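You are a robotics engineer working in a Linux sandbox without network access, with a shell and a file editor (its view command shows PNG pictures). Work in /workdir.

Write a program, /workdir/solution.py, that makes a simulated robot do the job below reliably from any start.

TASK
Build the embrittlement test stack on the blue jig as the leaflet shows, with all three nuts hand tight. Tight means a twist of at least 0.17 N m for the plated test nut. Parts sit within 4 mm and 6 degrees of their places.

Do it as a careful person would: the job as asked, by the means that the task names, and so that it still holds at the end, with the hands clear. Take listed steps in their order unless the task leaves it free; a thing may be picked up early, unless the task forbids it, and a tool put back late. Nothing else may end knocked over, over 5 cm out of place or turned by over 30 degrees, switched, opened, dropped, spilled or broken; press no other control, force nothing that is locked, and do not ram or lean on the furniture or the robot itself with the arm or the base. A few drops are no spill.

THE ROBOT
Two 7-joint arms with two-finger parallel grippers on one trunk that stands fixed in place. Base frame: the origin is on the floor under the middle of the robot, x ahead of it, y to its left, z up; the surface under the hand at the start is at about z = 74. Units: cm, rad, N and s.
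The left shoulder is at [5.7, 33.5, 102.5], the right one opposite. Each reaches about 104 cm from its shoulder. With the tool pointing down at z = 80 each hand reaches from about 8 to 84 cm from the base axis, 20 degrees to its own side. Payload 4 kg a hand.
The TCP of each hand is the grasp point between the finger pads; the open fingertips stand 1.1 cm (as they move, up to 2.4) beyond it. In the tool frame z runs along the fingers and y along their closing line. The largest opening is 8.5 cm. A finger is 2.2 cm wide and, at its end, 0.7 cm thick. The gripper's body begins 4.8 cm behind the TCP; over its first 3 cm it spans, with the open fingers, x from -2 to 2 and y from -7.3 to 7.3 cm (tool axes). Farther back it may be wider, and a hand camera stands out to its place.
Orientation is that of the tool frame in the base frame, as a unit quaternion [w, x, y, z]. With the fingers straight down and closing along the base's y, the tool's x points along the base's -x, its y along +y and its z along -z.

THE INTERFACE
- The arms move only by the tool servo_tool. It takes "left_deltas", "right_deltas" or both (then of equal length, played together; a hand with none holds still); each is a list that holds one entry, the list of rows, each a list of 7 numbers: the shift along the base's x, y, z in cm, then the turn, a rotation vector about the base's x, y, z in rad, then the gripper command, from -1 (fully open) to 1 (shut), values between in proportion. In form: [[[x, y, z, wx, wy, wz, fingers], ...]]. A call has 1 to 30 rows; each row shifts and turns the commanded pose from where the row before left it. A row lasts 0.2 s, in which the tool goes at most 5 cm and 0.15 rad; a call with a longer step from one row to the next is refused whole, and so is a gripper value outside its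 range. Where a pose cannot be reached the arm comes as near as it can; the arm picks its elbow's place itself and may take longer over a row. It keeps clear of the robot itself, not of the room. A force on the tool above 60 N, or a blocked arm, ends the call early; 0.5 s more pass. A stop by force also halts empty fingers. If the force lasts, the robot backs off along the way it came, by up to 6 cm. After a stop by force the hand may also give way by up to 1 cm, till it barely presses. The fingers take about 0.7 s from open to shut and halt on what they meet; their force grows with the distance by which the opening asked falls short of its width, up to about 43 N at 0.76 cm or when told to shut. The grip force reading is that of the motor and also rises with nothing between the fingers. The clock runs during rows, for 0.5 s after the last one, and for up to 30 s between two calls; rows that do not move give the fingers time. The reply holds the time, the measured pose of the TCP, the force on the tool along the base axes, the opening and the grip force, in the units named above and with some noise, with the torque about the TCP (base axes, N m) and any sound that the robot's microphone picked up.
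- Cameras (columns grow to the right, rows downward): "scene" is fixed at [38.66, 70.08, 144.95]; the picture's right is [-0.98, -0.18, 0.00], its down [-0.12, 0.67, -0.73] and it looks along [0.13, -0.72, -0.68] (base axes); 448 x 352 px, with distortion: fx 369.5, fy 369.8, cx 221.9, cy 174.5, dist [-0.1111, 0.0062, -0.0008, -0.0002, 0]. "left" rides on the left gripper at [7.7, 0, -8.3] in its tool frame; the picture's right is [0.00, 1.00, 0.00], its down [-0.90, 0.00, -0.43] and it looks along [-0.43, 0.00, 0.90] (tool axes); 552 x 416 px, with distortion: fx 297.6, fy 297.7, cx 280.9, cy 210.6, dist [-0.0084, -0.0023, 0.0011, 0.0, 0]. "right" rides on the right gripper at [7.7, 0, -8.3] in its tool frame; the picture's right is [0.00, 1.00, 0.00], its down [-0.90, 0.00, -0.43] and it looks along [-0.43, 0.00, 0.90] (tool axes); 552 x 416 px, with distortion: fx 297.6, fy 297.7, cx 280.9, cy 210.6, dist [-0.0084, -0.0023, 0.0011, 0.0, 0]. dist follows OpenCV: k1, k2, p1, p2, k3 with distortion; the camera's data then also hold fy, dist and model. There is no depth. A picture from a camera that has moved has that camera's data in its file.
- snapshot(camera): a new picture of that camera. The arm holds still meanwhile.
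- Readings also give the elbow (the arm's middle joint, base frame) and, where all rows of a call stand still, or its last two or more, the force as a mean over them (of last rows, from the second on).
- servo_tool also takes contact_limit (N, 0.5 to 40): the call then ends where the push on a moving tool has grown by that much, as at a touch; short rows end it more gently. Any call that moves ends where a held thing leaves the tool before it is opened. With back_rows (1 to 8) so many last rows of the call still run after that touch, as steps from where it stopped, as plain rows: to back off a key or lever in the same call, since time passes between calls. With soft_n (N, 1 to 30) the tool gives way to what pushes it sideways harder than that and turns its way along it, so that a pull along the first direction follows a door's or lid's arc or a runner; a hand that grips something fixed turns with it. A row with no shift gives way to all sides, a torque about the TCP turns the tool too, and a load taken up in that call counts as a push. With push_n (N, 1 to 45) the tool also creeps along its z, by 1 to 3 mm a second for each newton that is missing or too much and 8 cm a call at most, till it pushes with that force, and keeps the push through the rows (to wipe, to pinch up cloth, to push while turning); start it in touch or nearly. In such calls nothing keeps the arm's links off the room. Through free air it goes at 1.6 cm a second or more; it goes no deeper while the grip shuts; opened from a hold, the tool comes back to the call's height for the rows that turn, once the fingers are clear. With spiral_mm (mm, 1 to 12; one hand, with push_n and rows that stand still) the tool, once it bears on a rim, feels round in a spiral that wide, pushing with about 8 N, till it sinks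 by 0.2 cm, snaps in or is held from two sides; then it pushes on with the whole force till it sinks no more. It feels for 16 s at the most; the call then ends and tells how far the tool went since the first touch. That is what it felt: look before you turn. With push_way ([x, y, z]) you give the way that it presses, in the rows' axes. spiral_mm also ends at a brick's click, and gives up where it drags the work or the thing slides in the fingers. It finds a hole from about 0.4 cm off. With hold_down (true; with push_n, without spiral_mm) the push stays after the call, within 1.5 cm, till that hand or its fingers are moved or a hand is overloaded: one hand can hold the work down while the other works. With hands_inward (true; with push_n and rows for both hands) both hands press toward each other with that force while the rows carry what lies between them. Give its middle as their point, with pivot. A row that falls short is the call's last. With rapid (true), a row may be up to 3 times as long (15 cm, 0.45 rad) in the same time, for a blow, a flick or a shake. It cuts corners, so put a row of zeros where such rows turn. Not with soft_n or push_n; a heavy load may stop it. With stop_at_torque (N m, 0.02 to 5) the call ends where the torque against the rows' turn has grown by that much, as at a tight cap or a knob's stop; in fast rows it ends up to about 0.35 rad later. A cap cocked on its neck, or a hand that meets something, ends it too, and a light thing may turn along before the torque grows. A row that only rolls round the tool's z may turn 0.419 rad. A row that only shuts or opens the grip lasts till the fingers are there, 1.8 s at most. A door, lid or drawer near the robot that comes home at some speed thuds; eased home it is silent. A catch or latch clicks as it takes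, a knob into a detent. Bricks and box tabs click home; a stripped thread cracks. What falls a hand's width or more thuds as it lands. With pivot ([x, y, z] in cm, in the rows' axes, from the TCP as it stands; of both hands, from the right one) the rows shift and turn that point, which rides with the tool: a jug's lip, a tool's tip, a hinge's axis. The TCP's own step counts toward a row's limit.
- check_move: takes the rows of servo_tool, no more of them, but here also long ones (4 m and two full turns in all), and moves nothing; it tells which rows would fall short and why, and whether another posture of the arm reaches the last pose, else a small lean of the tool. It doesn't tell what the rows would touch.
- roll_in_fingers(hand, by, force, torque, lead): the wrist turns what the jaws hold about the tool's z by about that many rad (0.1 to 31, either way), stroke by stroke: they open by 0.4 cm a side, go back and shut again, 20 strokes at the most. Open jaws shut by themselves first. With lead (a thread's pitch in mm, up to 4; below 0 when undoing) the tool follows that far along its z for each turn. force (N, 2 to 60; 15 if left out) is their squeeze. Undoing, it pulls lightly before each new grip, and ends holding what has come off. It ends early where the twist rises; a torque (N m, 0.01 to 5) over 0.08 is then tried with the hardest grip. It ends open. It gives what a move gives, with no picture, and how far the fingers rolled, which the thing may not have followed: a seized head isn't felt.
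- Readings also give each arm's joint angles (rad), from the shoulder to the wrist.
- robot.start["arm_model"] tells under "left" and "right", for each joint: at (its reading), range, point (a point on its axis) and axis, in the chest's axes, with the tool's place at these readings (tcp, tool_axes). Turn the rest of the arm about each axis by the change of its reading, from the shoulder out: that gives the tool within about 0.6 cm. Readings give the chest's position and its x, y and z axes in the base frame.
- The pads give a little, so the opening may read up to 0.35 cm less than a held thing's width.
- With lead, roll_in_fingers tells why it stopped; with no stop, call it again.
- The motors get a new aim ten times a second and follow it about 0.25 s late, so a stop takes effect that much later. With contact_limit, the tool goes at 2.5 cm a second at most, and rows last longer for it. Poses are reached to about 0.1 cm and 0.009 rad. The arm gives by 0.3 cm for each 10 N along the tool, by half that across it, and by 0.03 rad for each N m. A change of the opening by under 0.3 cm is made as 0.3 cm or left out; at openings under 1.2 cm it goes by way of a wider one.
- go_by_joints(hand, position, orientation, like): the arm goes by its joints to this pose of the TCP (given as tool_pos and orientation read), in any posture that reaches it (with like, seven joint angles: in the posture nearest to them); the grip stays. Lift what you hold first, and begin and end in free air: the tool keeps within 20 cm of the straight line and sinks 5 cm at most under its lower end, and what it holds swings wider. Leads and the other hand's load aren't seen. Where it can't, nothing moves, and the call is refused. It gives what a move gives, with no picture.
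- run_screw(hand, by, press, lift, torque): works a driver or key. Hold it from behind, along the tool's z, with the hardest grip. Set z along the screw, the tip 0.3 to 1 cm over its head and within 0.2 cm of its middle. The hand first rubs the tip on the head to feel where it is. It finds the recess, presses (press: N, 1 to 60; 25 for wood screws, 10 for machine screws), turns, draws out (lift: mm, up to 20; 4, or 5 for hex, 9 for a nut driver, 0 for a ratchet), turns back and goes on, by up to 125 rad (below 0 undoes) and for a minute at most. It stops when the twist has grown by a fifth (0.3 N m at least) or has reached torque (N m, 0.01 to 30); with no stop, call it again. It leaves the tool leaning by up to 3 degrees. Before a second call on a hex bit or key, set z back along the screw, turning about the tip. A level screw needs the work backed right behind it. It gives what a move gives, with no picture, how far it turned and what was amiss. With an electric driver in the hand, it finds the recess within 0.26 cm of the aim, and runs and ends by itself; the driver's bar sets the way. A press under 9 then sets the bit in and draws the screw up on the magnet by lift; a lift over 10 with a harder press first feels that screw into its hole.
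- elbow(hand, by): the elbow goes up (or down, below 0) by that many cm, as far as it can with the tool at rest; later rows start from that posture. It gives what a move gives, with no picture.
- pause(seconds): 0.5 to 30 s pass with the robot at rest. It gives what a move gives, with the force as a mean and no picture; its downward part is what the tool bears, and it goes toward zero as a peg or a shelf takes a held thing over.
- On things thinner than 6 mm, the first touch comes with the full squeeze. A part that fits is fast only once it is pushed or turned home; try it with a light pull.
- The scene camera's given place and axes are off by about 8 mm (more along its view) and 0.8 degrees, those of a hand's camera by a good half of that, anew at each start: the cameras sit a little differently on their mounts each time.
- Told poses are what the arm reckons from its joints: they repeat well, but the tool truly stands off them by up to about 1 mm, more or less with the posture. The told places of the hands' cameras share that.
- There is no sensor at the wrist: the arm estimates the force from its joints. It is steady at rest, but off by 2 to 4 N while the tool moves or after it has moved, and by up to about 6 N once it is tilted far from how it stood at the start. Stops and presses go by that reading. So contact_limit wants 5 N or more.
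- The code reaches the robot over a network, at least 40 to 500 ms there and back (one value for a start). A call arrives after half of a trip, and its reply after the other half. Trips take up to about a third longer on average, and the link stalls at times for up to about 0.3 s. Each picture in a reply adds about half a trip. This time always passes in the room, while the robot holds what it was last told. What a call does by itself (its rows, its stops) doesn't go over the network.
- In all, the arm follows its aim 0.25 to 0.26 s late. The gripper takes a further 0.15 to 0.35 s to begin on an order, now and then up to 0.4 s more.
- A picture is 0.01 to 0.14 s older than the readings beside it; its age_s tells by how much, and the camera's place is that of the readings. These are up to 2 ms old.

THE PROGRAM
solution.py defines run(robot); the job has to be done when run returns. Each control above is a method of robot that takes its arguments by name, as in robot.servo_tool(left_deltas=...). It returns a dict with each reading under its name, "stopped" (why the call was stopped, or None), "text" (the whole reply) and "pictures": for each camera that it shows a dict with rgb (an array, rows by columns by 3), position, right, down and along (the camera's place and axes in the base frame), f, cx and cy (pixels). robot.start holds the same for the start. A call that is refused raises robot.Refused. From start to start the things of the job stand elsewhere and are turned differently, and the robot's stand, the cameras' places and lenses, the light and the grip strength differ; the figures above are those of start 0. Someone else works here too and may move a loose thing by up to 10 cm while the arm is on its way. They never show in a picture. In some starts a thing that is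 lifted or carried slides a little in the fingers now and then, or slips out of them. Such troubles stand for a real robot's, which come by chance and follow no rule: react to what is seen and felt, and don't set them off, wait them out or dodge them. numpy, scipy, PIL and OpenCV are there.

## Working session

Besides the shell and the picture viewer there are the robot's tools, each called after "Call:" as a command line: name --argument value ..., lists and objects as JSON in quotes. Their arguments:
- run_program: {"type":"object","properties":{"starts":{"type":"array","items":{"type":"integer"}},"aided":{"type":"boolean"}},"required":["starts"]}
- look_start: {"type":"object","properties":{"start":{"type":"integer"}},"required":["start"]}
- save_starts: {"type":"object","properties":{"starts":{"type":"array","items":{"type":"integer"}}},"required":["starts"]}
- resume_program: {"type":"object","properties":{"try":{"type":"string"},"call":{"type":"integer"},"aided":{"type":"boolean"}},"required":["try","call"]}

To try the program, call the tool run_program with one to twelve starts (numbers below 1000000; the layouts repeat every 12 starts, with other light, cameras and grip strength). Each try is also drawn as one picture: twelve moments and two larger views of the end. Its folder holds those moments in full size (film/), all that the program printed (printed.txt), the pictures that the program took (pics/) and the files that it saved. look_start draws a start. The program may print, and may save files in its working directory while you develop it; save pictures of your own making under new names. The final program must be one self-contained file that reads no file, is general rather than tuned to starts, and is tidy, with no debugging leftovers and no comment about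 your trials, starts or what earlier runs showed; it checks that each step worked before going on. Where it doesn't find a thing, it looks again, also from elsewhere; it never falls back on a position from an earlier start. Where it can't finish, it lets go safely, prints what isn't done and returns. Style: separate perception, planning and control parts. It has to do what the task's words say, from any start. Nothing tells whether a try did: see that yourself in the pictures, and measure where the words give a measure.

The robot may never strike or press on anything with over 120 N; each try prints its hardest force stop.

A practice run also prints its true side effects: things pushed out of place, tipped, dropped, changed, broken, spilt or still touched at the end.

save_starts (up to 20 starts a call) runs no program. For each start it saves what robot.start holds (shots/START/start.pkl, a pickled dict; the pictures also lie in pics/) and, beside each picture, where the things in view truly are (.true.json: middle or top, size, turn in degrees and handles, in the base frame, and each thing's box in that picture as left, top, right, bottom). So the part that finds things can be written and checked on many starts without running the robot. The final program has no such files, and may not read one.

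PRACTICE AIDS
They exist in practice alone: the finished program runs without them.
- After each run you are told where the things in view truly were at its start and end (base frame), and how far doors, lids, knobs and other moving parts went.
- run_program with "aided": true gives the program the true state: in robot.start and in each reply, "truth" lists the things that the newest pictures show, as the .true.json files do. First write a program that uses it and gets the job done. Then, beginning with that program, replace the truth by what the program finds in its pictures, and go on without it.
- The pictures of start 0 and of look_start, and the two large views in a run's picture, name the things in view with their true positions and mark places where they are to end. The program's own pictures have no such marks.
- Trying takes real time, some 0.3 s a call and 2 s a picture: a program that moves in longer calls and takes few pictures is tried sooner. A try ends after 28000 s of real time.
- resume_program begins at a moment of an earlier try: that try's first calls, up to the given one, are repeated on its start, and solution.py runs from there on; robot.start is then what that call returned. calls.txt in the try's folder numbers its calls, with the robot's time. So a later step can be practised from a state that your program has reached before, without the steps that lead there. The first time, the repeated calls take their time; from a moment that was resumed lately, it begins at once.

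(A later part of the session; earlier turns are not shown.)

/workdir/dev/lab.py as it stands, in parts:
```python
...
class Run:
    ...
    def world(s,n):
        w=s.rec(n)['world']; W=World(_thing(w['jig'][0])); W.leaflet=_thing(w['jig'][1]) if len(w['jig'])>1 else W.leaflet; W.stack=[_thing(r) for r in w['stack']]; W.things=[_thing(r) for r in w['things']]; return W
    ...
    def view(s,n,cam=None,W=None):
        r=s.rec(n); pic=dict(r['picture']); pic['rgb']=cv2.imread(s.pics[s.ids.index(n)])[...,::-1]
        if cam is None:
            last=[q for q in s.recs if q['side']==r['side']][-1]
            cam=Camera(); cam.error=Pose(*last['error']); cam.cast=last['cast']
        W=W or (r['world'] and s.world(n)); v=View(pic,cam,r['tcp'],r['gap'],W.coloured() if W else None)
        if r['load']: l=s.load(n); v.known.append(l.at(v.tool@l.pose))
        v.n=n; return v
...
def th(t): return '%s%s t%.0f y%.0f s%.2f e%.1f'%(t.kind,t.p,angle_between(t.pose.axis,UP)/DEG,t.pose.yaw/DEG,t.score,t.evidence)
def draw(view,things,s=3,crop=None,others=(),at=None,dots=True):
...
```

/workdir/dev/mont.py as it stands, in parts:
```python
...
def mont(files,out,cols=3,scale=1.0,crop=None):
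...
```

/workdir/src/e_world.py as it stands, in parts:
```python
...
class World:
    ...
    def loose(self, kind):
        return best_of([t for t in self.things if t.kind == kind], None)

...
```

```bash
cd /workdir && grep -n "TWIST\|after\|leaflet\|elbow" runs/015_start*/log.txt | cut -c1-220; for s in 24 25 23 30 33; do echo == $s; grep -n "MISHAP\|INJECT\|inspected\|find_fallen\|put_back" runs/015_start$s/log.txt | cut -c1-230 | head -30; done
```

```text
runs/015_start20/log.txt:12:[53   98  118] leaflet [ 1.06 -7.61 -0.  ] [ 0.   -0.   -1.83] 0.7603049865324102
runs/015_start20/log.txt:309:[618 1666 3309] TWIST gap 2.4 [0.12, 0.42, 0.69] err[ 0.02 -0.02 -0.02] tilt 0 yaw 136.0
runs/015_start20/log.txt:310:[619 1666 3310]    after err[ 0.02 -0.02 -0.02] tilt 0 yaw 136.0
runs/015_start20/log.txt:312:[627 1677 3333] TWIST gap 2.4 [0.1, 0.61] err[ 0.01 -0.02 -0.02] tilt 0 yaw -4.0
runs/015_start20/log.txt:313:[628 1677 3334]    after err[ 0.01 -0.02 -0.02] tilt 0 yaw -4.0
runs/015_start20/log.txt:315:[638 1691 3369] TWIST gap 2.4 [0.05, 0.4, 0.37, 0.51] err[ 0.03 -0.02 -0.02] tilt 0 yaw 148.0
runs/015_start20/log.txt:316:[639 1691 3370]    after err[ 0.03 -0.02 -0.02] tilt 0 yaw 148.0
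runs/015_start23/log.txt:13:[54  113  130] leaflet [2.91 0.33 0.  ] [0.   0.   2.99] 1.1038889348410765
runs/015_start24/log.txt:13:[54  103  124] leaflet [-0.22  2.95 -0.  ] [ 0.   -0.   -2.54] 0.9529550409028117
runs/015_start25/log.txt:13:[54  102  117] leaflet [1.75 3.54 0.  ] [-0.   -0.    6.57] 1.0748611638154781
runs/015_start30/log.txt:12:[53  102  119] leaflet [ 2.8  -5.37  0.  ] [0.   0.   2.76] 0.9638292764303771
runs/015_start33/log.txt:12:[53  108  129] leaflet [-0.33 -5.14  0.01] [ 0.    0.   -0.29] 1.1292851430977249
== 24
48:[87  186  444] INJECT bolt row 10 of 15
49:[89  192  451] MISHAP present INJECTED drop of bolt
105:[210  417  730] INJECT plate row 3 of 8
106:[212  422  735] MISHAP present INJECTED drop of plate
110:[220  439  761] inspected ['bolt[ 59.43 -10.52  80.41] t0 y-90 s1.12 e8.1', 'bolt[59.41  0.48 80.41] t0 y-90 s1.11 e9.2', 'bolt[59.42 -5.02 80.41] t0 y-89 s1.19 e9.2']
123:[249  497  838] MISHAP pick the sleeve is not to be seen where it was
150:[304  596  972] INJECT sleeve row 9 of 10
151:[306  601  979] MISHAP present INJECTED drop of sleeve
154:[314  612  994] find_fallen sleeve [312, 314] ['sleeve[43.85 -6.73 75.35] t93 y76 s0.74 e3.1']
156:[318  623 1005] find_fallen sleeve [316, 318] ['sleeve[43.92 -6.56 75.39] t84 y71 s0.71 e3.9']
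158:[323  640 1021] find_fallen sleeve [321, 323] ['sleeve[44.17 -6.58 75.11] t84 y77 s0.70 e3.6']
160:[323  640 1021] inspected ['bolt[ 59.43 -10.52  80.41] t0 y-90 s1.12 e8.1', 'bolt[59.41  0.48 80.41] t0 y-90 s1.11 e9.2', 'bolt[59.42 -5.02 80.41] t0 y-89 s1.19 e9.2', 'plate[59.42 -5.02 78.16] t0 y-90 s0.88 e0.0', 'sleeve[59.
161:[327  649 1031] find_fallen sleeve [325, 327] ['sleeve[44.07 -6.72 75.11] t91 y75 s0.69 e4.2']
185:[376  724 1128] INJECT plate row 4 of 8
186:[378  729 1133] MISHAP present INJECTED drop of plate
190:[386  739 1149] inspected ['bolt[ 59.43 -10.52  80.41] t0 y-90 s1.12 e8.1', 'bolt[59.41  0.48 80.41] t0 y-90 s1.11 e9.2', 'bolt[59.42 -5.02 80.41] t0 y-89 s1.19 e9.2', 'plate[59.42 -5.02 78.16] t0 y-90 s0.88 e0.0', 'sleeve[59.
193:[400  764 1195] find_fallen plate [392, 394, 396, 398, 400] ['plate[ 66.87 -12.53  75.82] t16 y92 s1.00 e23.9']
196:[415  802 1238] find_fallen plate [407, 409, 411, 413, 415] ['plate[ 66.85 -12.49  75.88] t16 y92 s1.04 e25.4']
199:[430  840 1278] find_fallen plate [422, 424, 426, 428, 430] ['plate[ 66.88 -12.49  75.86] t16 y92 s1.05 e26.1']
202:[445  876 1317] find_fallen plate [437, 439, 441, 443, 445] ['plate[ 66.86 -12.52  75.84] t16 y92 s1.07 e26.8']
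205:[460  918 1362] find_fallen plate [452, 454, 456, 458, 460] ['plate[ 66.86 -12.47  75.88] t17 y92 s1.04 e25.5']
209:[476  963 1410] find_fallen plate [468, 470, 472, 474, 476] ['plate[ 66.85 -12.48  75.89] t17 y92 s0.98 e24.8']
211:[481  980 1427] MISHAP choose_grasp no plate is to be found within reach
214:[485  986 1434] inspected ['bolt[ 59.43 -10.52  80.41] t0 y-90 s1.12 e8.1', 'bolt[59.41  0.48 80.41] t0 y-90 s1.11 e9.2', 'bolt[59.42 -5.02 80.41] t0 y-89 s1.19 e9.2', 'plate[59.42 -5.02 78.16] t0 y-90 s0.88 e0.0', 'sleeve[59.
217:[499 1009 1473] find_fallen plate [491, 493, 495, 497, 499] ['plate[ 66.87 -12.49  75.92] t17 y92 s1.06 e26.3']
220:[514 1047 1527] find_fallen plate [506, 508, 510, 512, 514] ['plate[ 66.87 -12.46  75.92] t17 y92 s1.04 e25.6']
223:[529 1086 1566] find_fallen plate [521, 523, 525, 527, 529] ['plate[ 66.86 -12.45  75.9 ] t17 y92 s1.05 e25.8']
226:[544 1118 1608] find_fallen plate [536, 538, 540, 542, 544] ['plate[ 66.84 -12.47  75.89] t17 y92 s1.05 e25.9']
229:[559 1160 1663] find_fallen plate [551, 553, 555, 557, 559] ['plate[ 66.86 -12.47  75.84] t16 y92 s1.07 e26.8']
233:[575 1213 1699] find_fallen plate [567, 569, 571, 573, 575] ['plate[ 66.87 -12.46  75.92] t17 y92 s0.96 e24.1']
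== 25
33:[58  138  411] find_fallen bolt [56, 58] ['bolt[ 46.09 -12.8   77.73] t0 y52 s1.11 e10.0', 'bolt[62.56 10.36 78.72] t0 y50 s1.03 e10.9', 'bolt[48.1  24.25 74.96] t92 y-177 s0.75 e5.8']
38:[66  147  419] INJECT bolt row 8 of 10
39:[68  153  424] MISHAP present INJECTED drop of bolt
44:[76  163  437] find_fallen bolt [74, 76] ['bolt[62.56 10.36 78.72] t0 y50 s1.03 e10.9', 'bolt[ 48.32 -12.65  74.98] t95 y-170 s0.97 e9.8', 'bolt[48.1  24.25 74.96] t92 y-177 s0.75 e5.8']
46:[80  174  449] find_fallen bolt [78, 80] ['bolt[62.56 10.36 78.72] t0 y50 s1.03 e10.9', 'bolt[ 48.3  -12.76  74.96] t93 y-166 s0.97 e9.6', 'bolt[48.1  24.25 74.96] t92 y-177 s0.75 e5.8']
48:[85  186  473] find_fallen bolt [83, 85] ['bolt[ 48.34 -12.65  74.93] t95 y-171 s0.93 e10.9', 'bolt[62.47 10.31 78.72] t0 y50 s0.88 e9.4', 'bolt[48.1  24.25 74.96] t92 y-177 s0.75 e5.8']
50:[85  186  473] inspected []
51:[89  200  486] find_fallen bolt [87, 89] ['bolt[ 48.34 -12.62  74.98] t94 y-171 s0.93 e10.2', 'bolt[62.47 10.31 78.72] t0 y50 s0.88 e9.4', 'bolt[48.1  24.25 74.96] t92 y-177 s0.75 e5.8']
62:[112  244  539] find_fallen bolt [110, 112] ['bolt[41.57  1.07 77.72] t0 y-151 s1.05 e9.3', 'bolt[62.47 10.31 78.72] t0 y50 s0.88 e9.4', 'bolt[48.1  24.25 74.96] t92 y-177 s0.75 e5.8']
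73:[132  274  575] find_fallen bolt [130, 132] ['bolt[62.59 10.31 78.71] t0 y49 s1.01 e8.6', 'bolt[48.1  24.25 74.96] t92 y-177 s0.75 e5.8']
84:[152  304  613] find_fallen bolt [150, 152] ['bolt[48.21 23.89 74.91] t93 y-164 s0.76 e6.5']
91:[163  334  642] MISHAP present the bolt slipped out of the right hand
116:[220  434  757] INJECT plate row 7 of 8
117:[222  440  764] MISHAP present INJECTED drop of plate
121:[230  455  782] inspected ['bolt[59.48  0.5  80.47] t0 y-91 s1.13 e9.9', 'bolt[59.5  -5.   80.47] t0 y-89 s1.15 e9.2', 'bolt[ 59.53 -10.5   80.47] t0 y-88 s1.13 e8.5']
148:[289  556  927] INJECT sleeve row 15 of 18
149:[291  564  937] MISHAP present INJECTED drop of sleeve
153:[299  577  949] find_fallen sleeve [297, 299] ['sleeve[73.67 21.99 76.2 ] t0 y-0 s1.18 e12.1']
156:[303  587  963] inspected ['bolt[59.48  0.5  80.47] t0 y-91 s1.13 e9.9', 'bolt[59.5  -5.   80.47] t0 y-89 s1.15 e9.2', 'bolt[ 59.53 -10.5   80.47] t0 y-88 s1.13 e8.5', 'plate[59.5  -5.   78.22] t0 y-90 s1.05 e0.0', 'sleeve[59.
180:[354  685 1079] MISHAP pick the sleeve slipped out of the right hand
195:[393  746 1174] find_fallen plate [385, 387, 389, 391, 393] ['plate[66.48  2.19 76.03] t15 y91 s1.04 e28.4']
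198:[408  791 1233] find_fallen plate [400, 402, 404, 406, 408] ['plate[66.46  2.19 76.08] t15 y91 s1.04 e28.0']
201:[422  827 1272] find_fallen plate [414, 416, 418, 420, 422] ['plate[66.46  2.17 76.03] t17 y91 s1.00 e24.5']
204:[437  864 1320] find_fallen plate [429, 431, 433, 435, 437] ['plate[66.47  2.18 76.  ] t17 y91 s0.99 e24.3']
207:[451  910 1370] find_fallen plate [443, 445, 447, 449, 451] ['plate[66.5   2.21 76.04] t15 y91 s1.03 e27.9']
210:[466  958 1420] find_fallen plate [458, 460, 462, 464, 466] ['plate[66.46  2.19 76.04] t17 y91 s1.07 e30.1']
212:[470  970 1433] MISHAP choose_grasp no plate is to be found within reach
215:[474  980 1441] inspected ['bolt[59.48  0.5  80.47] t0 y-91 s1.13 e9.9', 'bolt[59.5  -5.   80.47] t0 y-89 s1.15 e9.2', 'bolt[ 59.53 -10.5   80.47] t0 y-88 s1.13 e8.5', 'plate[59.5  -5.   78.22] t0 y-90 s1.05 e0.0', 'sleeve[59.
218:[488 1004 1478] find_fallen plate [480, 482, 484, 486, 488] ['plate[66.47  2.16 76.02] t17 y91 s0.99 e24.0']
221:[503 1044 1530] find_fallen plate [495, 497, 499, 501, 503] ['plate[66.47  2.15 76.08] t18 y91 s1.00 e24.6']
== 23
56:[107  243  552] INJECT bolt row 19 of 20
58:[109  250  560] MISHAP present INJECTED drop of bolt
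66:[126  277  596] MISHAP present the bolt slipped out of the left hand
83:[162  335  674] INJECT plate row 3 of 8
84:[164  341  680] MISHAP present INJECTED drop of plate
88:[172  354  696] inspected ['bolt[54.41  0.48 80.47] t0 y-90 s0.85 e5.7', 'bolt[ 54.41 -10.52  80.47] t0 y-92 s0.98 e6.9', 'bolt[54.41 -5.02 80.47] t0 y-91 s1.07 e8.5']
105:[211  429  801] INJECT sleeve row 10 of 14
106:[213  436  810] MISHAP present INJECTED drop of sleeve
111:[221  448  829] find_fallen sleeve [219, 221] ['sleeve[58.72 13.75 76.2 ] t0 y0 s1.16 e12.5', 'sleeve[49.65 24.88 76.22] t0 y0 s1.01 e10.4', 'sleeve[58.06 10.07 76.38] t90 y163 s0.76 e5.3']
113:[225  463  848] find_fallen sleeve [223, 225] ['sleeve[58.78 13.76 76.19] t0 y0 s1.12 e12.1', 'sleeve[49.65 24.88 76.22] t0 y0 s1.01 e10.4', 'sleeve[58.05  9.93 76.27] t92 y165 s0.79 e6.3']
115:[230  482  872] find_fallen sleeve [228, 230] ['sleeve[49.65 24.88 76.22] t0 y0 s1.01 e10.4', 'sleeve[58.82 13.8  76.05] t7 y0 s0.95 e9.1', 'sleeve[58.17  9.94 76.25] t84 y-18 s0.77 e5.0']
117:[230  482  872] inspected ['bolt[54.41  0.48 80.47] t0 y-90 s0.85 e5.7', 'bolt[ 54.41 -10.52  80.47] t0 y-92 s0.98 e6.9', 'bolt[54.41 -5.02 80.47] t0 y-91 s1.07 e8.5', 'plate[54.41 -5.02 78.22] t0 y-91 s0.96 e0.0']
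159:[327  677 1163] find_fallen plate [319, 321, 323, 325, 327] ['plate[61.88  2.58 76.06] t18 y88 s1.10 e28.5']
162:[342  730 1237] find_fallen plate [334, 336, 338, 340, 342] ['plate[61.89  2.53 76.01] t18 y88 s1.06 e26.2']
165:[356  768 1277] find_fallen plate [348, 350, 352, 354, 356] ['plate[61.92  2.48 76.13] t19 y88 s1.10 e28.2']
168:[371  807 1328] find_fallen plate [363, 365, 367, 369, 371] ['plate[61.9   2.52 76.12] t19 y88 s1.09 e27.7']
171:[385  860 1384] find_fallen plate [377, 379, 381, 383, 385] ['plate[61.88  2.55 76.05] t18 y88 s1.05 e25.9']
174:[400  915 1441] find_fallen plate [392, 394, 396, 398, 400] ['plate[61.84  2.56 76.1 ] t19 y88 s1.13 e29.2']
176:[404  931 1455] MISHAP choose_grasp no plate is to be found within reach
179:[408  938 1463] inspected ['bolt[54.41  0.48 80.47] t0 y-90 s0.85 e5.7', 'bolt[ 54.41 -10.52  80.47] t0 y-92 s0.98 e6.9', 'bolt[54.41 -5.02 80.47] t0 y-91 s1.07 e8.5', 'plate[54.41 -5.02 78.22] t0 y-91 s0.96 e0.0', 'sleeve[54.
182:[422  965 1514] find_fallen plate [414, 416, 418, 420, 422] ['plate[61.89  2.49 76.19] t19 y88 s1.08 e27.3']
185:[437 1012 1589] find_fallen plate [429, 431, 433, 435, 437] ['plate[61.91  2.5  76.14] t19 y88 s1.11 e28.4']
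188:[451 1054 1646] find_fallen plate [443, 445, 447, 449, 451] ['plate[61.89  2.56 76.04] t18 y88 s1.06 e26.5']
191:[466 1102 1698] find_fallen plate [458, 460, 462, 464, 466] ['plate[61.88  2.53 76.01] t18 y88 s1.06 e26.7']
194:[480 1144 1733] find_fallen plate [472, 474, 476, 478, 480] ['plate[61.89  2.52 76.11] t19 y88 s1.11 e28.5']
197:[495 1195 1777] find_fallen plate [487, 489, 491, 493, 495] ['plate[61.88  2.53 76.05] t19 y88 s1.08 e29.4']
== 30
56:[107  226  522] INJECT bolt row 19 of 19
57:[109  234  530] MISHAP present INJECTED drop of bolt
60:[117  245  546] find_fallen bolt [115, 117] ['bolt[49.75  4.82 76.75] t129 y-177 s1.02 e9.4']
62:[117  245  546] inspected ['bolt[54.46 -0.43 80.43] t0 y-92 s1.27 e0.0', 'bolt[54.49 10.57 80.43] t0 y-91 s1.30 e0.0']
71:[139  287  597] find_fallen bolt [137, 139] ['bolt[36.43 -3.94 75.04] t92 y-149 s0.79 e7.6']
95:[188  376  703] INJECT plate row 7 of 8
96:[190  382  711] MISHAP present INJECTED drop of plate
99:[198  393  746] find_fallen plate [196, 198] ['plate[64.29 -5.06 75.99] t2 y84 s1.02 e17.9', 'plate[61.43  7.85 75.9 ] t4 y85 s0.68 e9.6']
102:[202  420  771] inspected ['bolt[54.46 -0.43 80.43] t0 y-92 s1.15 e8.9']
104:[212  442  821] find_fallen bolt [204, 206, 208, 210, 212] ['bolt[58.32  5.71 78.  ] t103 y41 s1.01 e8.1', 'bolt[57.71 10.29 78.  ] t105 y25 s0.87 e8.5']
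194:[406  809 1273] INJECT sleeve row 17 of 17
195:[408  817 1283] MISHAP present INJECTED drop of sleeve
198:[416  828 1296] find_fallen sleeve [414, 416] []
200:[420  838 1305] find_fallen sleeve [418, 420] []
202:[425  854 1323] find_fallen sleeve [423, 425] []
204:[425  854 1323] inspected ['bolt[54.46 -0.43 80.43] t0 y-92 s1.15 e8.9', 'bolt[54.49 10.57 80.43] t0 y-92 s1.31 e0.0', 'bolt[54.47  5.07 80.43] t0 y-89 s1.20 e0.0', 'plate[54.47  5.07 78.18] t0 y-90 s1.02 e0.0', 'sleeve[54.49 
206:[435  872 1358] find_fallen sleeve [427, 429, 431, 433, 435] ['sleeve[53.68  7.13 80.31] t90 y-51 s0.86 e4.4']
228:[490  985 1512] find_fallen plate [482, 484, 486, 488, 490] ['plate[61.38  7.77 75.95] t4 y85 s1.00 e26.8']
231:[505 1023 1586] find_fallen plate [497, 499, 501, 503, 505] ['plate[61.38  7.74 75.97] t4 y85 s0.99 e26.5']
234:[519 1068 1633] find_fallen plate [511, 513, 515, 517, 519] ['plate[61.41  7.8  75.96] t4 y85 s1.10 e28.9']
238:[535 1108 1675] find_fallen plate [527, 529, 531, 533, 535] ['plate[61.4   7.81 75.93] t4 y85 s1.10 e28.8']
241:[549 1147 1717] find_fallen plate [541, 543, 545, 547, 549] ['plate[61.37  7.76 75.94] t4 y85 s1.04 e26.3']
244:[564 1195 1756] find_fallen plate [556, 558, 560, 562, 564] ['plate[61.36  7.78 75.87] t4 y85 s1.05 e29.1']
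246:[568 1210 1766] MISHAP choose_grasp no plate is to be found within reach
249:[572 1216 1771] inspected ['bolt[54.46 -0.43 80.43] t0 y-92 s1.15 e8.9', 'bolt[54.49 10.57 80.43] t0 y-92 s1.31 e0.0', 'bolt[54.47  5.07 80.43] t0 y-89 s1.20 e0.0', 'plate[54.47  5.07 78.18] t0 y-90 s1.02 e0.0', 'sleeve[54.49 
252:[586 1242 1803] find_fallen plate [578, 580, 582, 584, 586] ['plate[61.41  7.81 75.94] t4 y85 s1.10 e29.0']
255:[601 1284 1849] find_fallen plate [593, 595, 597, 599, 601] ['plate[61.43  7.83 75.93] t4 y85 s1.10 e28.9']
258:[615 1317 1888] find_fallen plate [607, 609, 611, 613, 615] ['plate[61.38  7.79 75.96] t4 y85 s0.99 e26.5']
262:[631 1356 1933] find_fallen plate [623, 625, 627, 629, 631] ['plate[61.38  7.76 75.97] t4 y85 s1.01 e25.1']
265:[645 1396 1982] find_fallen plate [637, 639, 641, 643, 645] ['plate[61.42  7.79 75.97] t4 y85 s1.09 e28.4']
== 33
57:[107  238  582] INJECT bolt row 12 of 16
58:[109  244  588] MISHAP present INJECTED drop of bolt
61:[117  256  606] find_fallen bolt [115, 117] ['bolt[56.8  20.97 75.93] t94 y93 s0.67 e4.0']
64:[121  269  629] inspected ['bolt[54.5  -0.5  80.47] t0 y-89 s1.15 e8.7', 'bolt[54.5  10.5  80.47] t0 y-91 s1.03 e8.8']
78:[152  334  702] MISHAP present the bolt slipped out of the left hand
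82:[160  346  721] inspected ['bolt[54.5  -0.5  80.47] t0 y-89 s1.15 e8.6', 'bolt[54.5  10.5  80.47] t0 y-91 s1.07 e9.4']
107:[215  452  846] INJECT plate row 3 of 8
108:[217  457  850] MISHAP present INJECTED drop of plate
112:[225  469  863] inspected ['bolt[54.5  -0.5  80.47] t0 y-89 s1.07 e8.9', 'bolt[54.5  10.5  80.47] t0 y-91 s1.14 e8.9', 'bolt[54.5   5.   80.47] t0 y-91 s1.11 e9.0']
117:[236  487  887] MISHAP pick the plate slipped out of the right hand
121:[245  501  906] inspected ['bolt[54.5  -0.5  80.47] t0 y-89 s1.01 e8.0', 'bolt[54.5  10.5  80.47] t0 y-91 s1.10 e8.3', 'bolt[54.5   5.   80.47] t0 y-91 s1.01 e7.6']
166:[339  682 1141] INJECT sleeve row 7 of 10
167:[341  687 1147] MISHAP present INJECTED drop of sleeve
171:[349  699 1162] inspected ['bolt[54.5  -0.5  80.47] t0 y-89 s1.01 e8.0', 'bolt[54.5  10.5  80.47] t0 y-91 s1.10 e8.3', 'bolt[54.5   5.   80.47] t0 y-91 s1.01 e7.6', 'plate[54.5   5.   78.22] t0 y-89 s1.05 e0.0', 'sleeve[54.5  
187:[383  757 1245] INJECT plate row 2 of 8
188:[385  762 1250] MISHAP present INJECTED drop of plate
192:[394  776 1266] inspected ['bolt[54.5  -0.5  80.47] t0 y-89 s1.01 e8.0', 'bolt[54.5  10.5  80.47] t0 y-91 s1.10 e8.3', 'bolt[54.5   5.   80.47] t0 y-91 s1.01 e7.6', 'plate[54.5   5.   78.22] t0 y-89 s1.05 e0.0', 'sleeve[54.5  
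198:[407  797 1295] MISHAP present the plate slipped out of the left hand
201:[415  808 1311] find_fallen plate [413, 415] ['plate[60.28 10.74 75.33] t1 y91 s0.82 e13.4']
203:[415  808 1311] inspected ['bolt[54.5  -0.5  80.47] t0 y-89 s1.01 e8.0', 'bolt[54.5  10.5  80.47] t0 y-91 s1.10 e8.3', 'bolt[54.5   5.   80.47] t0 y-91 s1.01 e7.6', 'plate[54.5   5.   78.22] t0 y-89 s1.05 e0.0', 'sleeve[54.5  
206:[429  839 1353] find_fallen plate [421, 423, 425, 427, 429] ['plate[60.26 10.74 75.32] t1 y91 s0.87 e16.3']
209:[444  877 1420] find_fallen plate [436, 438, 440, 442, 444] ['plate[60.22 10.7  75.33] t1 y91 s0.89 e19.5']
213:[460  936 1482] find_fallen plate [452, 454, 456, 458, 460] ['plate[60.21 10.71 75.34] t1 y91 s0.89 e19.2']
217:[476  976 1530] find_fallen plate [468, 470, 472, 474, 476] ['plate[60.19 10.73 75.34] t1 y91 s0.92 e20.6']
220:[491 1023 1591] find_fallen plate [483, 485, 487, 489, 491] ['plate[60.21 10.69 75.35] t1 y91 s0.89 e19.4']
224:[507 1075 1652] find_fallen plate [499, 501, 503, 505, 507] ['plate[60.21 10.68 75.35] t1 y91 s1.04 e28.7']
226:[512 1096 1671] MISHAP choose_grasp no plate is to be found within reach
229:[516 1103 1680] inspected ['bolt[54.5  -0.5  80.47] t0 y-89 s1.01 e8.0', 'bolt[54.5  10.5  80.47] t0 y-91 s1.10 e8.3', 'bolt[54.5   5.   80.47] t0 y-91 s1.01 e7.6', 'plate[54.5   5.   78.22] t0 y-89 s1.05 e0.0', 'sleeve[54.5  
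232:[530 1128 1715] find_fallen plate [522, 524, 526, 528, 530] ['plate[60.22 10.71 75.36] t1 y91 s0.90 e19.9']
235:[545 1168 1771] find_fallen plate [537, 539, 541, 543, 545] ['plate[60.23 10.69 75.37] t1 y91 s0.89 e19.5']
```

```bash
cd /workdir/dev && cat mont.py; cat > p1.py <<'EOF'
from lab import *
ims=[]
for name,n in (('015_start24',390),('015_start25',383),('015_start23',317),('015_start30',480),('015_start33',419),('015_start33',413)):
    r=Run(name); n=max(i for i in r.ids if i<=n)
    v=r.view(n); W=r.world(n)
    ims.append(draw(v,W.loose('plate'),s=1,dots=False))
    print(name,n,[th(t) for t in W.loose('plate')],W.jig.p)
mont(ims,3)
EOF
python3 p1.py
```

```text
import cv2,glob,numpy as np,sys
def mont(files,out,cols=3,scale=1.0,crop=None):
    ims=[]
    for f in files:
        im=cv2.imread(f) if isinstance(f,str) else f
        if crop: im=im[crop[1]:crop[3],crop[0]:crop[2]]
        im=cv2.resize(im,None,fx=scale,fy=scale,interpolation=cv2.INTER_CUBIC if scale>1 else cv2.INTER_AREA)
        if isinstance(f,str): cv2.putText(im,f.split('/')[-1][:-4],(3,14),0,0.5,(0,255,0),1)
        ims.append(im)
    h=max(i.shape[0] for i in ims); w=max(i.shape[1] for i in ims)
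    ims=[np.pad(i,((0,h-i.shape[0]),(0,w-i.shape[1]),(0,0))) for i in ims]
    while len(ims)%cols: ims.append(ims[0]*0)
    cv2.imwrite(out,np.vstack([np.hstack(ims[i:i+cols]) for i in range(0,len(ims),cols)]))
if __name__=='__main__':
    run=sys.argv[1]; f=sorted(glob.glob(f'runs/{run}*/pics/*.png'))[3:]
    sel=eval('f['+sys.argv[2]+']') if ':' in sys.argv[2] else [x for x in f if int(x.split('/')[-1].split('_')[0]) in eval('['+sys.argv[2]+']')]
    mont(sel,'v/a.png',int(sys.argv[3]) if len(sys.argv)>3 else 3,float(sys.argv[4]) if len(sys.argv)>4 else 1.0, eval(sys.argv[5]) if len(sys.argv)>5 else None)
015_start24 390 ['plate[ 66.89 -12.49  75.84] t16 y92 s0.97 e25.4'] [59.42 -5.02 76.21]
015_start25 383 ['plate[66.46  2.24 75.99] t17 y91 s1.02 e25.8'] [59.5  -5.   76.27]
015_start23 317 ['plate[61.87  2.51 76.19] t20 y88 s1.02 e22.7'] [54.41 -5.02 76.27]
015_start30 480 ['plate[61.4   7.77 75.88] t5 y85 s1.01 e24.0'] [54.47  5.07 76.23]
015_start33 419 ['plate[60.28 10.74 75.33] t1 y91 s0.82 e13.4'] [54.5   5.   76.27]
015_start33 413 [] [54.5   5.   76.27]Traceback (most recent call last):
  File "/workdir/dev/p1.py", line 8, in <module>
    mont(ims,3)
    ~~~~^^^^^^^
  File "/workdir/dev/mont.py", line 13, in mont
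    cv2.imwrite(out,np.vstack([np.hstack(ims[i:i+cols]) for i in range(0,len(ims),cols)]))
    ~~~~~~~~~~~^^^^^^^^^^^^^^^^^^^^^^^^^^^^^^^^^^^^^^^^^^^^^^^^^^^^^^^^^^^^^^^^^^^^^^^^^^^
cv2.error: OpenCV(4.12.0) :-1: error: (-5:Bad argument) in function 'imwrite'
> Overload resolution failed:
>  - Expected 'filename' to be a str or path-like object
>  - Expected 'filename' to be a str or path-like object
```

```bash
cd /workdir/dev && sed -i "s#mont(ims,3)#mont(ims,'/workdir/v/a.png',3)#" p1.py && python3 p1.py >/dev/null
```

```text
(no output)
```

View /workdir/v/a.png

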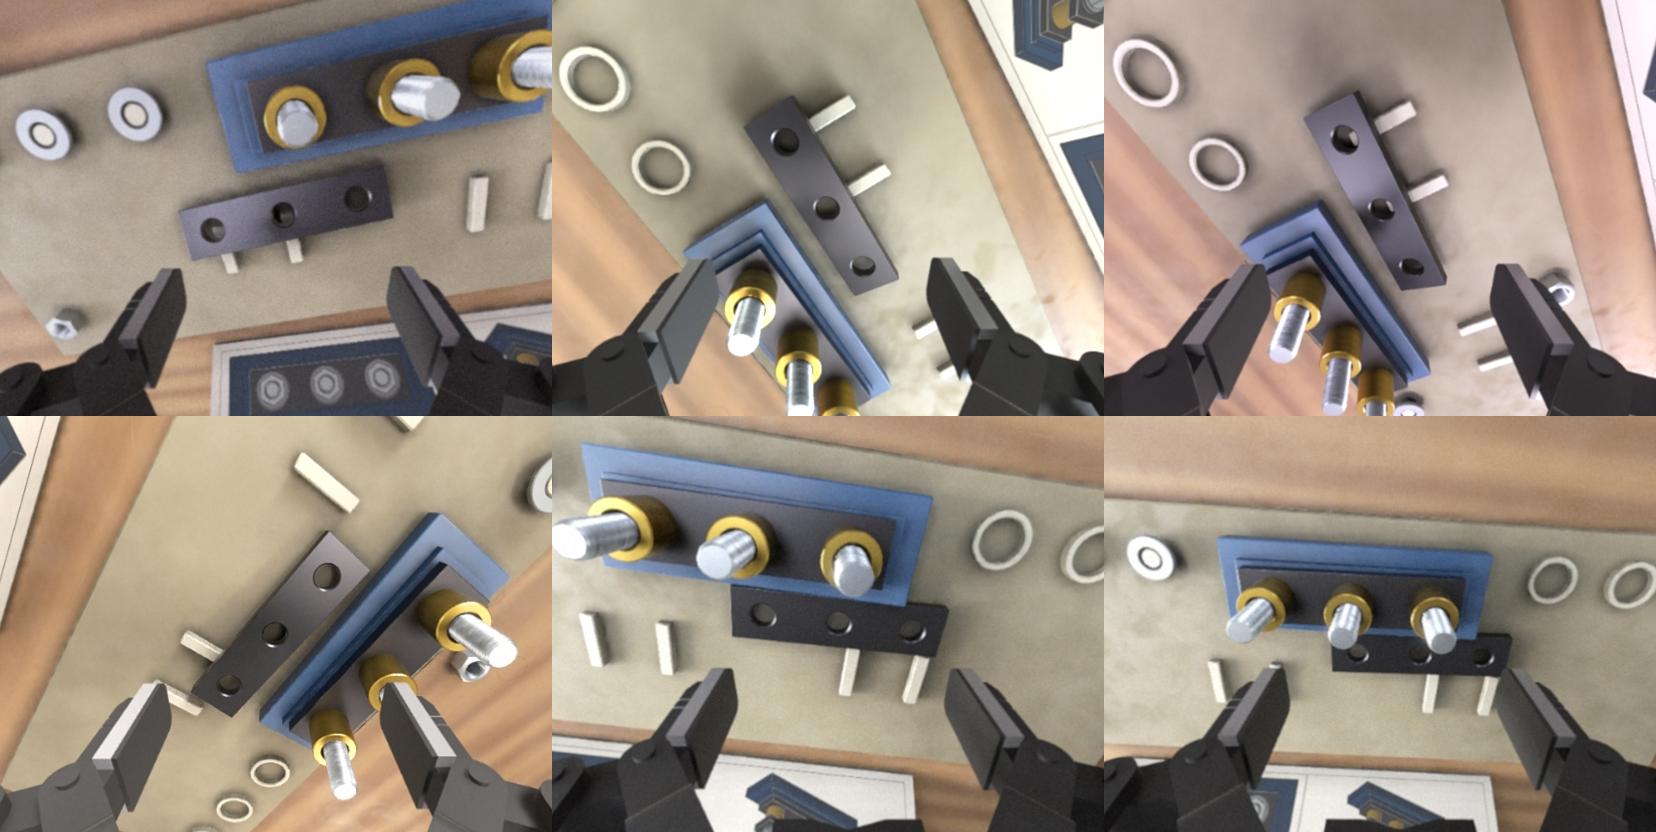

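```bash
cd /workdir && cat src/c_vision.py
```

```text
# ======================================================================================
# Perception: cameras and edge fitting
# ======================================================================================

TABLE_GUESS = 74.0
JIG_BLUE = 0.6
CARRIERS = ("jig", "plate", "ring", "rails", "peg")     # what a fallen part may lie on
MOUNT = Pose([7.7, 0, -8.27], np.array([[0, 1, 0], [-0.9026, 0, -0.4305], [-0.4305, 0, 0.9026]]).T)


def sample(image, uv):
    """Bilinear values of an image at pixel places of any shape."""
    flat = uv.reshape(-1, 2).astype(np.float32)
    rows = np.pad(flat, ((0, -len(flat) % 1024), (0, 0))).reshape(-1, 1024, 2)
    values = cv2.remap(image, rows, None, cv2.INTER_LINEAR, borderMode=cv2.BORDER_REPLICATE)
    return values.reshape(-1, *image.shape[2:])[:len(flat)].reshape(*uv.shape[:-1], *image.shape[2:])


def opened(mask, size):
    """The parts of a mask in which a square of that size fits."""
    return cv2.morphologyEx(np.uint8(mask), cv2.MORPH_OPEN, np.ones((size, size), np.uint8)) > 0


class Camera:
    """How a camera truly sits, relative to its told place, and how it renders colours."""

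    def __init__(self):
        self.error = Pose()
        self.cast = 0.0         # how much bluer than usual its pictures are


class View:
    """One picture of a hand's camera, freed of distortion, with the place it was taken from.

    known lists the coloured things that are no cloth; without it, cloth is not looked for.
    """

    def __init__(self, picture, camera, tcp, gap, known=None):
        self.picture, self.camera, self.gap, self.known = picture, camera, gap, known
        u, _, vt = np.linalg.svd(np.array([picture[k] for k in ("right", "down", "along")]).T)
        self.tool = Pose(tcp, u @ vt @ MOUNT.R.T)
        self.told = self.tool @ MOUNT
        self.focal = np.array([picture["f"], picture.get("fy", picture["f"])])
        self.centre = np.array([picture["cx"], picture["cy"]])
        lens = np.array([[self.focal[0], 0, self.centre[0]], [0, self.focal[1], self.centre[1]], [0, 0, 1]])
        self.rgb = cv2.undistort(np.ascontiguousarray(picture["rgb"], np.uint8), lens,
                                 np.array(picture.get("dist", np.zeros(5)), float))
        self.size = np.array(self.rgb.shape[1::-1])
        self.fields = {}

    @property
    def pose(self):
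        return self.told @ self.camera.error

    def afresh(self, known):
        """The same view, to be read anew after its camera was calibrated."""
        return View(self.picture, self.camera, self.tool.p, self.gap, known)

    def project(self, points):
        local = self.pose.local(points)
        return local[..., :2] / np.maximum(local[..., 2:], 0.5) * self.focal + self.centre

    def ray(self, uv):
        xy = (np.asarray(uv, float) - self.centre) / self.focal
        return unit(np.concatenate([xy, np.ones_like(xy[..., :1])], -1) @ self.pose.R.T)

    def on_level(self, uv, z):
        ray, eye = self.ray(uv), self.pose.p
        return eye + ray * (z - eye[2]) / np.minimum(ray[..., 2:], -0.05)

    def scale(self, point):
        """Pixels for each cm at that point."""
        return self.focal[0] / max(self.pose.local(point)[2], 1.0)

    def pixels(self, length, point):
        """A search range at that point, in steps of half a pixel."""
        return max(round(2 * length * self.scale(point)) / 2, 1.5)

    def inside(self, uv, margin=4):
        return np.all((uv > margin) & (uv < self.size - 1 - margin), -1)

    @cached_property
    def gradient(self):
        """Change of the colours along the columns and along the rows; brass counts as a colour of its own."""
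        image = self.rgb.astype(np.float32) / max(float(np.median(self.rgb)), 40.0)
        grey = image.mean(2, keepdims=True)
        image = np.dstack([cv2.GaussianBlur(grey + 2 * (image - grey), (0, 0), 0.7), self.brass])
        return cv2.Scharr(image, -1, 1, 0) / 32, cv2.Scharr(image, -1, 0, 1) / 32

    @cached_property
    def grain(self):
        """The gradient that plain surfaces have."""
        gx, gy = self.gradient
        return max(float(np.sqrt(np.percentile((gx ** 2 + gy ** 2).sum(2), 40))), 0.008)

    @cached_property
    def edge_field(self):
        """Direction of the edges as a doubled angle; its length nears 1 on clear edges."""
        gx, gy = self.gradient
        xx, yy, xy = (gx * gx).sum(2), (gy * gy).sum(2), (gx * gy).sum(2)
        strength = xx + yy
        floor = (2.5 * self.grain) ** 2 + 0.3 * cv2.dilate(strength, np.ones((5, 5), np.uint8))
        return np.dstack([xx - yy, 2 * xy]) * (1.3 / (strength + floor))[..., None]

    def soft_field(self, blur):
        """The edge field, widened by about so many pixels."""
        blur = round(max(blur, 0.5) * 2) / 2
        if blur not in self.fields:
            field = self.edge_field * ~(self.own_fingers | self.under_cloth)[..., None]
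            field[[0, -1]] = field[:, [0, -1]] = 0
            self.fields[blur] = cv2.GaussianBlur(field, (0, 0), blur) * float(np.hypot(1, blur / 1.4))
        return self.fields[blur]

    @cached_property
    def tint(self):
        """Blueness and yellowness of each pixel."""
        red, green, blue = np.log(cv2.GaussianBlur(self.rgb, (0, 0), 0.8) + np.float32(4)).transpose(2, 0, 1)
        return np.dstack([blue - red - self.camera.cast, 2 * green - red - blue])

    @cached_property
    def brass(self):
        """From 0 to 1 for each pixel, with the highlights filled in."""
        return ndimage.grey_closing(ndimage.grey_opening(np.clip(4 * self.tint[..., 1] - 0.75, 0, 1), 3), 5)

    @cached_property
    def cloth(self):
        """Wide patches of strong blue or yellow."""
        patches = np.zeros(self.rgb.shape[:2], bool)
        if self.known is None:
            return patches
        wide = int(3.8 * self.focal[0] / max(self.pose.p[2] - TABLE_GUESS, 15))
        taken = np.any([patches] + [self.silhouette(thing, 0.4) for thing in self.known], 0)
        for mask in (self.tint[..., 0] > 0.3, self.tint[..., 1] > 0.28):
            mask = opened(~opened(~mask | taken, 3), 3)
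            patches |= ndimage.binary_dilation(opened(mask, wide), iterations=2 * wide, mask=mask)
        return patches

    @cached_property
    def under_cloth(self):
        return ndimage.binary_erosion(self.cloth, iterations=2, border_value=1)

    def painted(self, corner_sets, grow):
        """A mask of the convex bodies with these corners, grown by so many pixels."""
        mask = np.zeros(self.rgb.shape[:2], np.uint8)
        for corners in corner_sets:
            if self.pose.local(corners)[:, 2].max() > 1:
                cv2.fillConvexPoly(mask, cv2.convexHull(np.int32(np.round(self.project(corners)))), 1)
        return cv2.dilate(mask, np.ones((2 * grow + 1,) * 2, np.uint8)) > 0

    def silhouette(self, thing, grow=0.0):
        bodies = [thing.pose(solid.corners) for solid in thing.shape.solids]
        return self.painted(bodies, min(round(grow * self.scale(thing.p)), 12))

    def explained(self, things):
        """The pixels whose edges belong to these things; the flat faces of matt ones are left free."""
        mask = np.zeros(self.rgb.shape[:2], np.uint8)
        for thing in things:
            if thing.kind not in CARRIERS:
                mask |= self.silhouette(thing, 0.35)
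                continue
            top = thing.shape.solids[-1].high
            holes = [(thing.pose([x, 0, top]), radius) for radius, x in thing.shape.holes if thing.kind != "ring"]
            for point, radius in holes + [(point, 0) for point in Trace(self, thing, hidden_too=True).points]:
                if self.pose.local(point)[2] > 5:
                    centre = np.int32(np.round(self.project(point)))
                    cv2.circle(mask, centre, round((radius + 0.3) * self.scale(point)), 1, -1)
        return mask > 0

    @cached_property
    def own_fingers(self):
        """The pixels that the hand's own fingers cover."""
        frame = self.tool @ ACROSS_TOOL
        return self.painted([frame(solid.corners * [side, 1, 1])
                             for solid in finger_solids(self.gap) for side in (-1, 1)], 3)

    def covered(self, mask, uv):
        u, v = np.clip(np.round(uv).astype(int), 0, self.size - 1).T
        return mask[v, u]

    def shows(self, points, margin=4):
        uv = self.project(points)
        return self.inside(uv, margin) & ~self.covered(self.own_fingers, uv)


class Thing:
    """A shape at a pose."""

    def __init__(self, kind, pose, score=0.0):
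        self.kind, self.pose, self.score, self.evidence = kind, pose, score, 0.0

    @property
    def shape(self):
        return SHAPES[self.kind]

    @property
    def p(self):
        return self.pose.p

    @property
    def skin(self):
        return self.pose(self.shape.skin)

    def at(self, pose):
        return Thing(self.kind, pose, self.score)

    def profile(self, eye):
        """The plane that faces the eye (two axes) and the thing's convex outline in it."""
        plane = swing(UP, unit(eye - self.p))[:, :2]
        return plane, Solid(convex_outline(self.shape.corners @ self.pose.R.T @ plane), -1, 1)

    def overlaps(self, other):
        return bool(np.any(self.shape.distance(self.pose.local(other.pose(other.shape.core))) < -0.1))

    def hides(self, points, eye, grow=0.0):
        middle = points.mean(0)
        spread = np.linalg.norm(points - middle, axis=1).max()
        if norm(np.cross(self.p - eye, unit(middle - eye))) > self.shape.radius + spread + 0.5:
            return np.zeros(len(points), bool)
        return self.shape.hides(self.pose.local(points), self.pose.local(eye), grow)


class Trace:
    """The edges of a thing as one view should show them."""

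    def __init__(self, view, thing, others=(), hidden_too=False):
        eye = view.pose.p
        points, tangents, weights = thing.shape.seen_from(thing.pose.local(eye))
        points, tangents = thing.pose(points), tangents @ thing.pose.R.T
        uv = view.project(points)
        step = view.project(points + 0.01 * tangents) - uv
        length = np.linalg.norm(step, axis=1) / (0.01 * view.scale(thing.p))
        keep = length > 0.2
        if not hidden_too:
            keep &= view.shows(points) & ~view.covered(view.under_cloth, uv)
        for other in others:
            keep &= ~other.hides(points, eye, -0.03)
        self.view, self.points, self.uv = view, points[keep], uv[keep]
        self.weights = (weights * np.minimum(length, 1))[keep]
        self.normals = unit(step[keep])[:, ::-1] * [-1, 1]
        self.share = self.weights.sum() / max(np.sum(weights * np.minimum(length, 1)), 1e-9)

    def thin_out(self, count):
        every = len(self.uv) // count + 1
        self.points, self.uv, self.normals = self.points[::every], self.uv[::every], self.normals[::every]
        self.weights = self.weights[::every] * every

    def agreement(self, field, uv):
        """How well the edge field runs along each edge point, put at these pixels."""
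        nx, ny = self.normals.T
        values = sample(field, uv)
        return values[..., 0] * (nx * nx - ny * ny) + values[..., 1] * 2 * nx * ny

    def match(self, reach):
        """Offsets along the normals to the nearest clear edges, and the trust in each."""
        steps = np.arange(-reach - 0.5, reach + 0.75, 0.5)
        along = self.normals[:, ::-1] * [1, -1]
        uv = self.uv[:, None] + steps[:, None] * self.normals[:, None]
        gx, gy = (sum(sample(g, uv + k * along[:, None]) for k in (-1, 0, 1)) / 3 for g in self.view.gradient)
        nx, ny = self.normals[:, 0, None, None], self.normals[:, 1, None, None]
        energy = ((gx * nx + gy * ny) ** 2).sum(2) - 2 * ((gx * ny - gy * nx) ** 2).sum(2)
        profile = np.sqrt(np.maximum(energy, 0))
        before, here, after = profile[:, :-2], profile[:, 1:-1], profile[:, 2:]
        clear = here / (here + 4 * self.view.grain + 0.5 * profile.max(1, keepdims=True))
        merit = clear * np.exp(-0.5 * (steps[1:-1] / (0.7 * reach)) ** 2) * ((here > before) & (here >= after))
        rows, best = np.arange(len(merit)), merit.argmax(1)
        a, b, c = before[rows, best], here[rows, best], after[rows, best]
        offsets = steps[1:-1][best] + 0.25 * np.clip((a - c) / np.minimum(a - 2 * b + c, -1e-9), -1, 1)
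        trust = b ** 2 / (b ** 2 + (3 * self.view.grain) ** 2) * (merit[rows, best] > 0)
        return offsets, trust * self.weights / (1 + (offsets / (0.35 * reach)) ** 2)

    def slopes(self):
        """Pixels that each edge point moves along its normal for each cm (camera axes)."""
        local = self.view.pose.local(self.points)
        n = self.normals * self.view.focal
        return np.c_[n, -np.sum(n * local[:, :2], 1) / local[:, 2]] / local[:, 2:], local

    def motion(self, about):
        """The same for a shift of the thing and a turn about a point (base axes)."""
        slope = self.slopes()[0] @ self.view.pose.R.T
        return np.c_[slope, np.cross(self.points - about, slope)]


def firmness(shift, turn, axes=np.eye(3)):
    """A prior for fit: how far a thing is likely to be shifted along and turned about the axes."""
    frame = np.kron(np.eye(2), axes)
    return frame @ np.diag(1 / np.r_[shift, turn] ** 2) @ frame.T


def fit(thing, views, prior, others=(), anchor=None, reaches=(0.35, 0.3, 0.2, 0.15, 0.12, 0.1)):
    """Moves a thing onto its edges in the views; the prior holds it to the anchor pose."""
    anchor = anchor or thing.pose
    for reach in reaches:
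        normal = prior.copy()
        pull = -prior @ np.r_[thing.p - anchor.p, rotvec(thing.pose.R @ anchor.R.T)]
        for view in views:
            trace = Trace(view, thing, others)
            if len(trace.uv):
                offsets, trust = trace.match(view.pixels(reach, thing.p))
                rows = trace.motion(thing.p)
                normal += rows.T @ (rows * trust[:, None])
                pull += rows.T @ (offsets * trust)
        step = np.linalg.solve(normal, pull)
        thing = thing.at(thing.pose.turned(rot(step[3:])).shifted(step[:3]))
    return thing


def brass_contrast(thing, view, shifts):
    """For each shift, how much more brass there is just inside a thing's outline than just outside it."""
    plane, outline = thing.profile(view.pose.p)
    ways = unit(regular_polygon(24, 1))
    reach = (outline.offsets[:-2] / np.maximum(ways @ outline.side_normals[:, :2].T, 1e-6)).min(1)
    inner, outer = (sample(view.brass, view.project(thing.p + (reach + by)[:, None] * ways @ plane.T + shifts[:, None]))
                    for by in (-0.25, 0.25))
    return np.mean(inner - outer, 1)


def best_shift(thing, views, shifts, step, others=()):
    """The thing, moved by that one of the shifts which lays most of its edges on edges in the views."""
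    merit = np.zeros(len(shifts))
    for view in views:
        trace = Trace(view, thing, others, hidden_too=True)
        trace.thin_out(45 if thing.shape.radius < 10 else 120)
        if len(trace.uv):
            uv = view.project(trace.points + shifts[:, None])
            agreement = trace.agreement(view.soft_field(0.4 * step * view.scale(thing.p)), uv)
            merit += (agreement - 0.2) @ trace.weights
            if thing.kind == "sleeve":
                merit += 90 * brass_contrast(thing, view, shifts)
    best = int(merit.argmax())
    return Thing(thing.kind, thing.pose.shifted(shifts[best]), merit[best])


def calibrate(views, jig, height_known=False):
    """Fits the jig's pose and the camera's place on its mount to views from many sides.

    The first rounds go by where each view alone shows the jig, the later ones by single edges.
    """
    camera, alone = views[0].camera, []
    for view in views:
        seen, sight = jig, swing(UP, unit(view.pose.p - jig.p))
        for step, side, depth in ((0.3, 2.8, 1.0), (0.12, 0.4, 0.4)):
            seen = best_shift(seen, [view], grid(step, side, side, depth) * [1, 1, 3] @ sight.T, step)
            seen = fit(seen, [view], firmness([1, 1, 1], [0.01, 0.01, 0.05]))
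        alone.append(seen)
    in_camera = [view.pose.inverse() @ seen.pose for view, seen in zip(views, alone)]
    height = jig.p[2]
    spread = np.r_[10, 10, 1e-4 if height_known else 0.4, 3e-4, 3e-4, 1,        # the jig
                   0.4, 0.4, 0.8, [0.008] * 3,                                  # the camera on its mount
                   ([0.03] * 3 + [0.0007] * 3) * len(views)]                    # the arm at each view
    stiffness = 1 / spread ** 2
    for rough, reach in zip([True] * 5 + [False] * 5, (40, 20, 10, 5, 3, 3, 2.5, 2, 1.5, 1.5)):
        normal = np.diag(stiffness)
        pull = np.zeros(len(stiffness))
        pull[2:5] = stiffness[2:5] * np.r_[height - jig.p[2], np.cross(jig.pose.axis, UP)[:2]]
        pull[6:12] = -stiffness[6:12] * np.r_[camera.error.p, rotvec(camera.error.R)]
        for i, view in enumerate(views):
            trace = Trace(view, jig)
            if rough:
                uv = view.project((view.pose @ in_camera[i])(jig.pose.local(trace.points)))
                offsets = np.sum((uv - trace.uv) * trace.normals, 1)
                trust = trace.weights / (1 + (offsets / (0.35 * reach)) ** 2)
            else:
                offsets, trust = trace.match(reach)
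            slope, local = trace.slopes()
            rows = np.zeros((len(offsets), len(stiffness)))
            rows[:, :6] = trace.motion(jig.p)
            rows[:, 6:12] = rows[:, 12 + 6 * i:18 + 6 * i] = -np.c_[slope, np.cross(local, slope)]
            normal += rows.T @ (rows * trust[:, None])
            pull += rows.T @ (offsets * trust)
        step = np.linalg.solve(normal, pull)
        jig = jig.at(jig.pose.turned(rot(step[3:6])).shifted(step[:3]))
        camera.error = camera.error @ Pose(step[6:9], rot(step[9:12]))
    blue = np.median([sample(view.tint, view.project(jig.pose(jig.shape.core)))[:, 0] for view in views])
    camera.cast = float(blue) - JIG_BLUE
    return jig


def common_shift(things, view, hiding):
    """How far to the side the view shows a group of things from where they were believed to be."""
    shift, prior = np.zeros(3), np.diag([25.0, 25.0, 1e7])
    for reach in (0.35, 0.25, 0.15, 0.1):
        group = [thing.at(thing.pose.shifted(shift)) for thing in things]
        normal, pull = prior.copy(), -prior @ shift
        for thing in group:
            trace = Trace(view, thing, [t for t in group if t is not thing] + hiding)
            if len(trace.uv):
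                offsets, trust = trace.match(view.pixels(reach, thing.p))
                rows = trace.motion(thing.p)[:, :3]
                normal += rows.T @ (rows * trust[:, None])
                pull += rows.T @ (offsets * trust)
        shift = shift + np.linalg.solve(normal, pull)
    return shift
```

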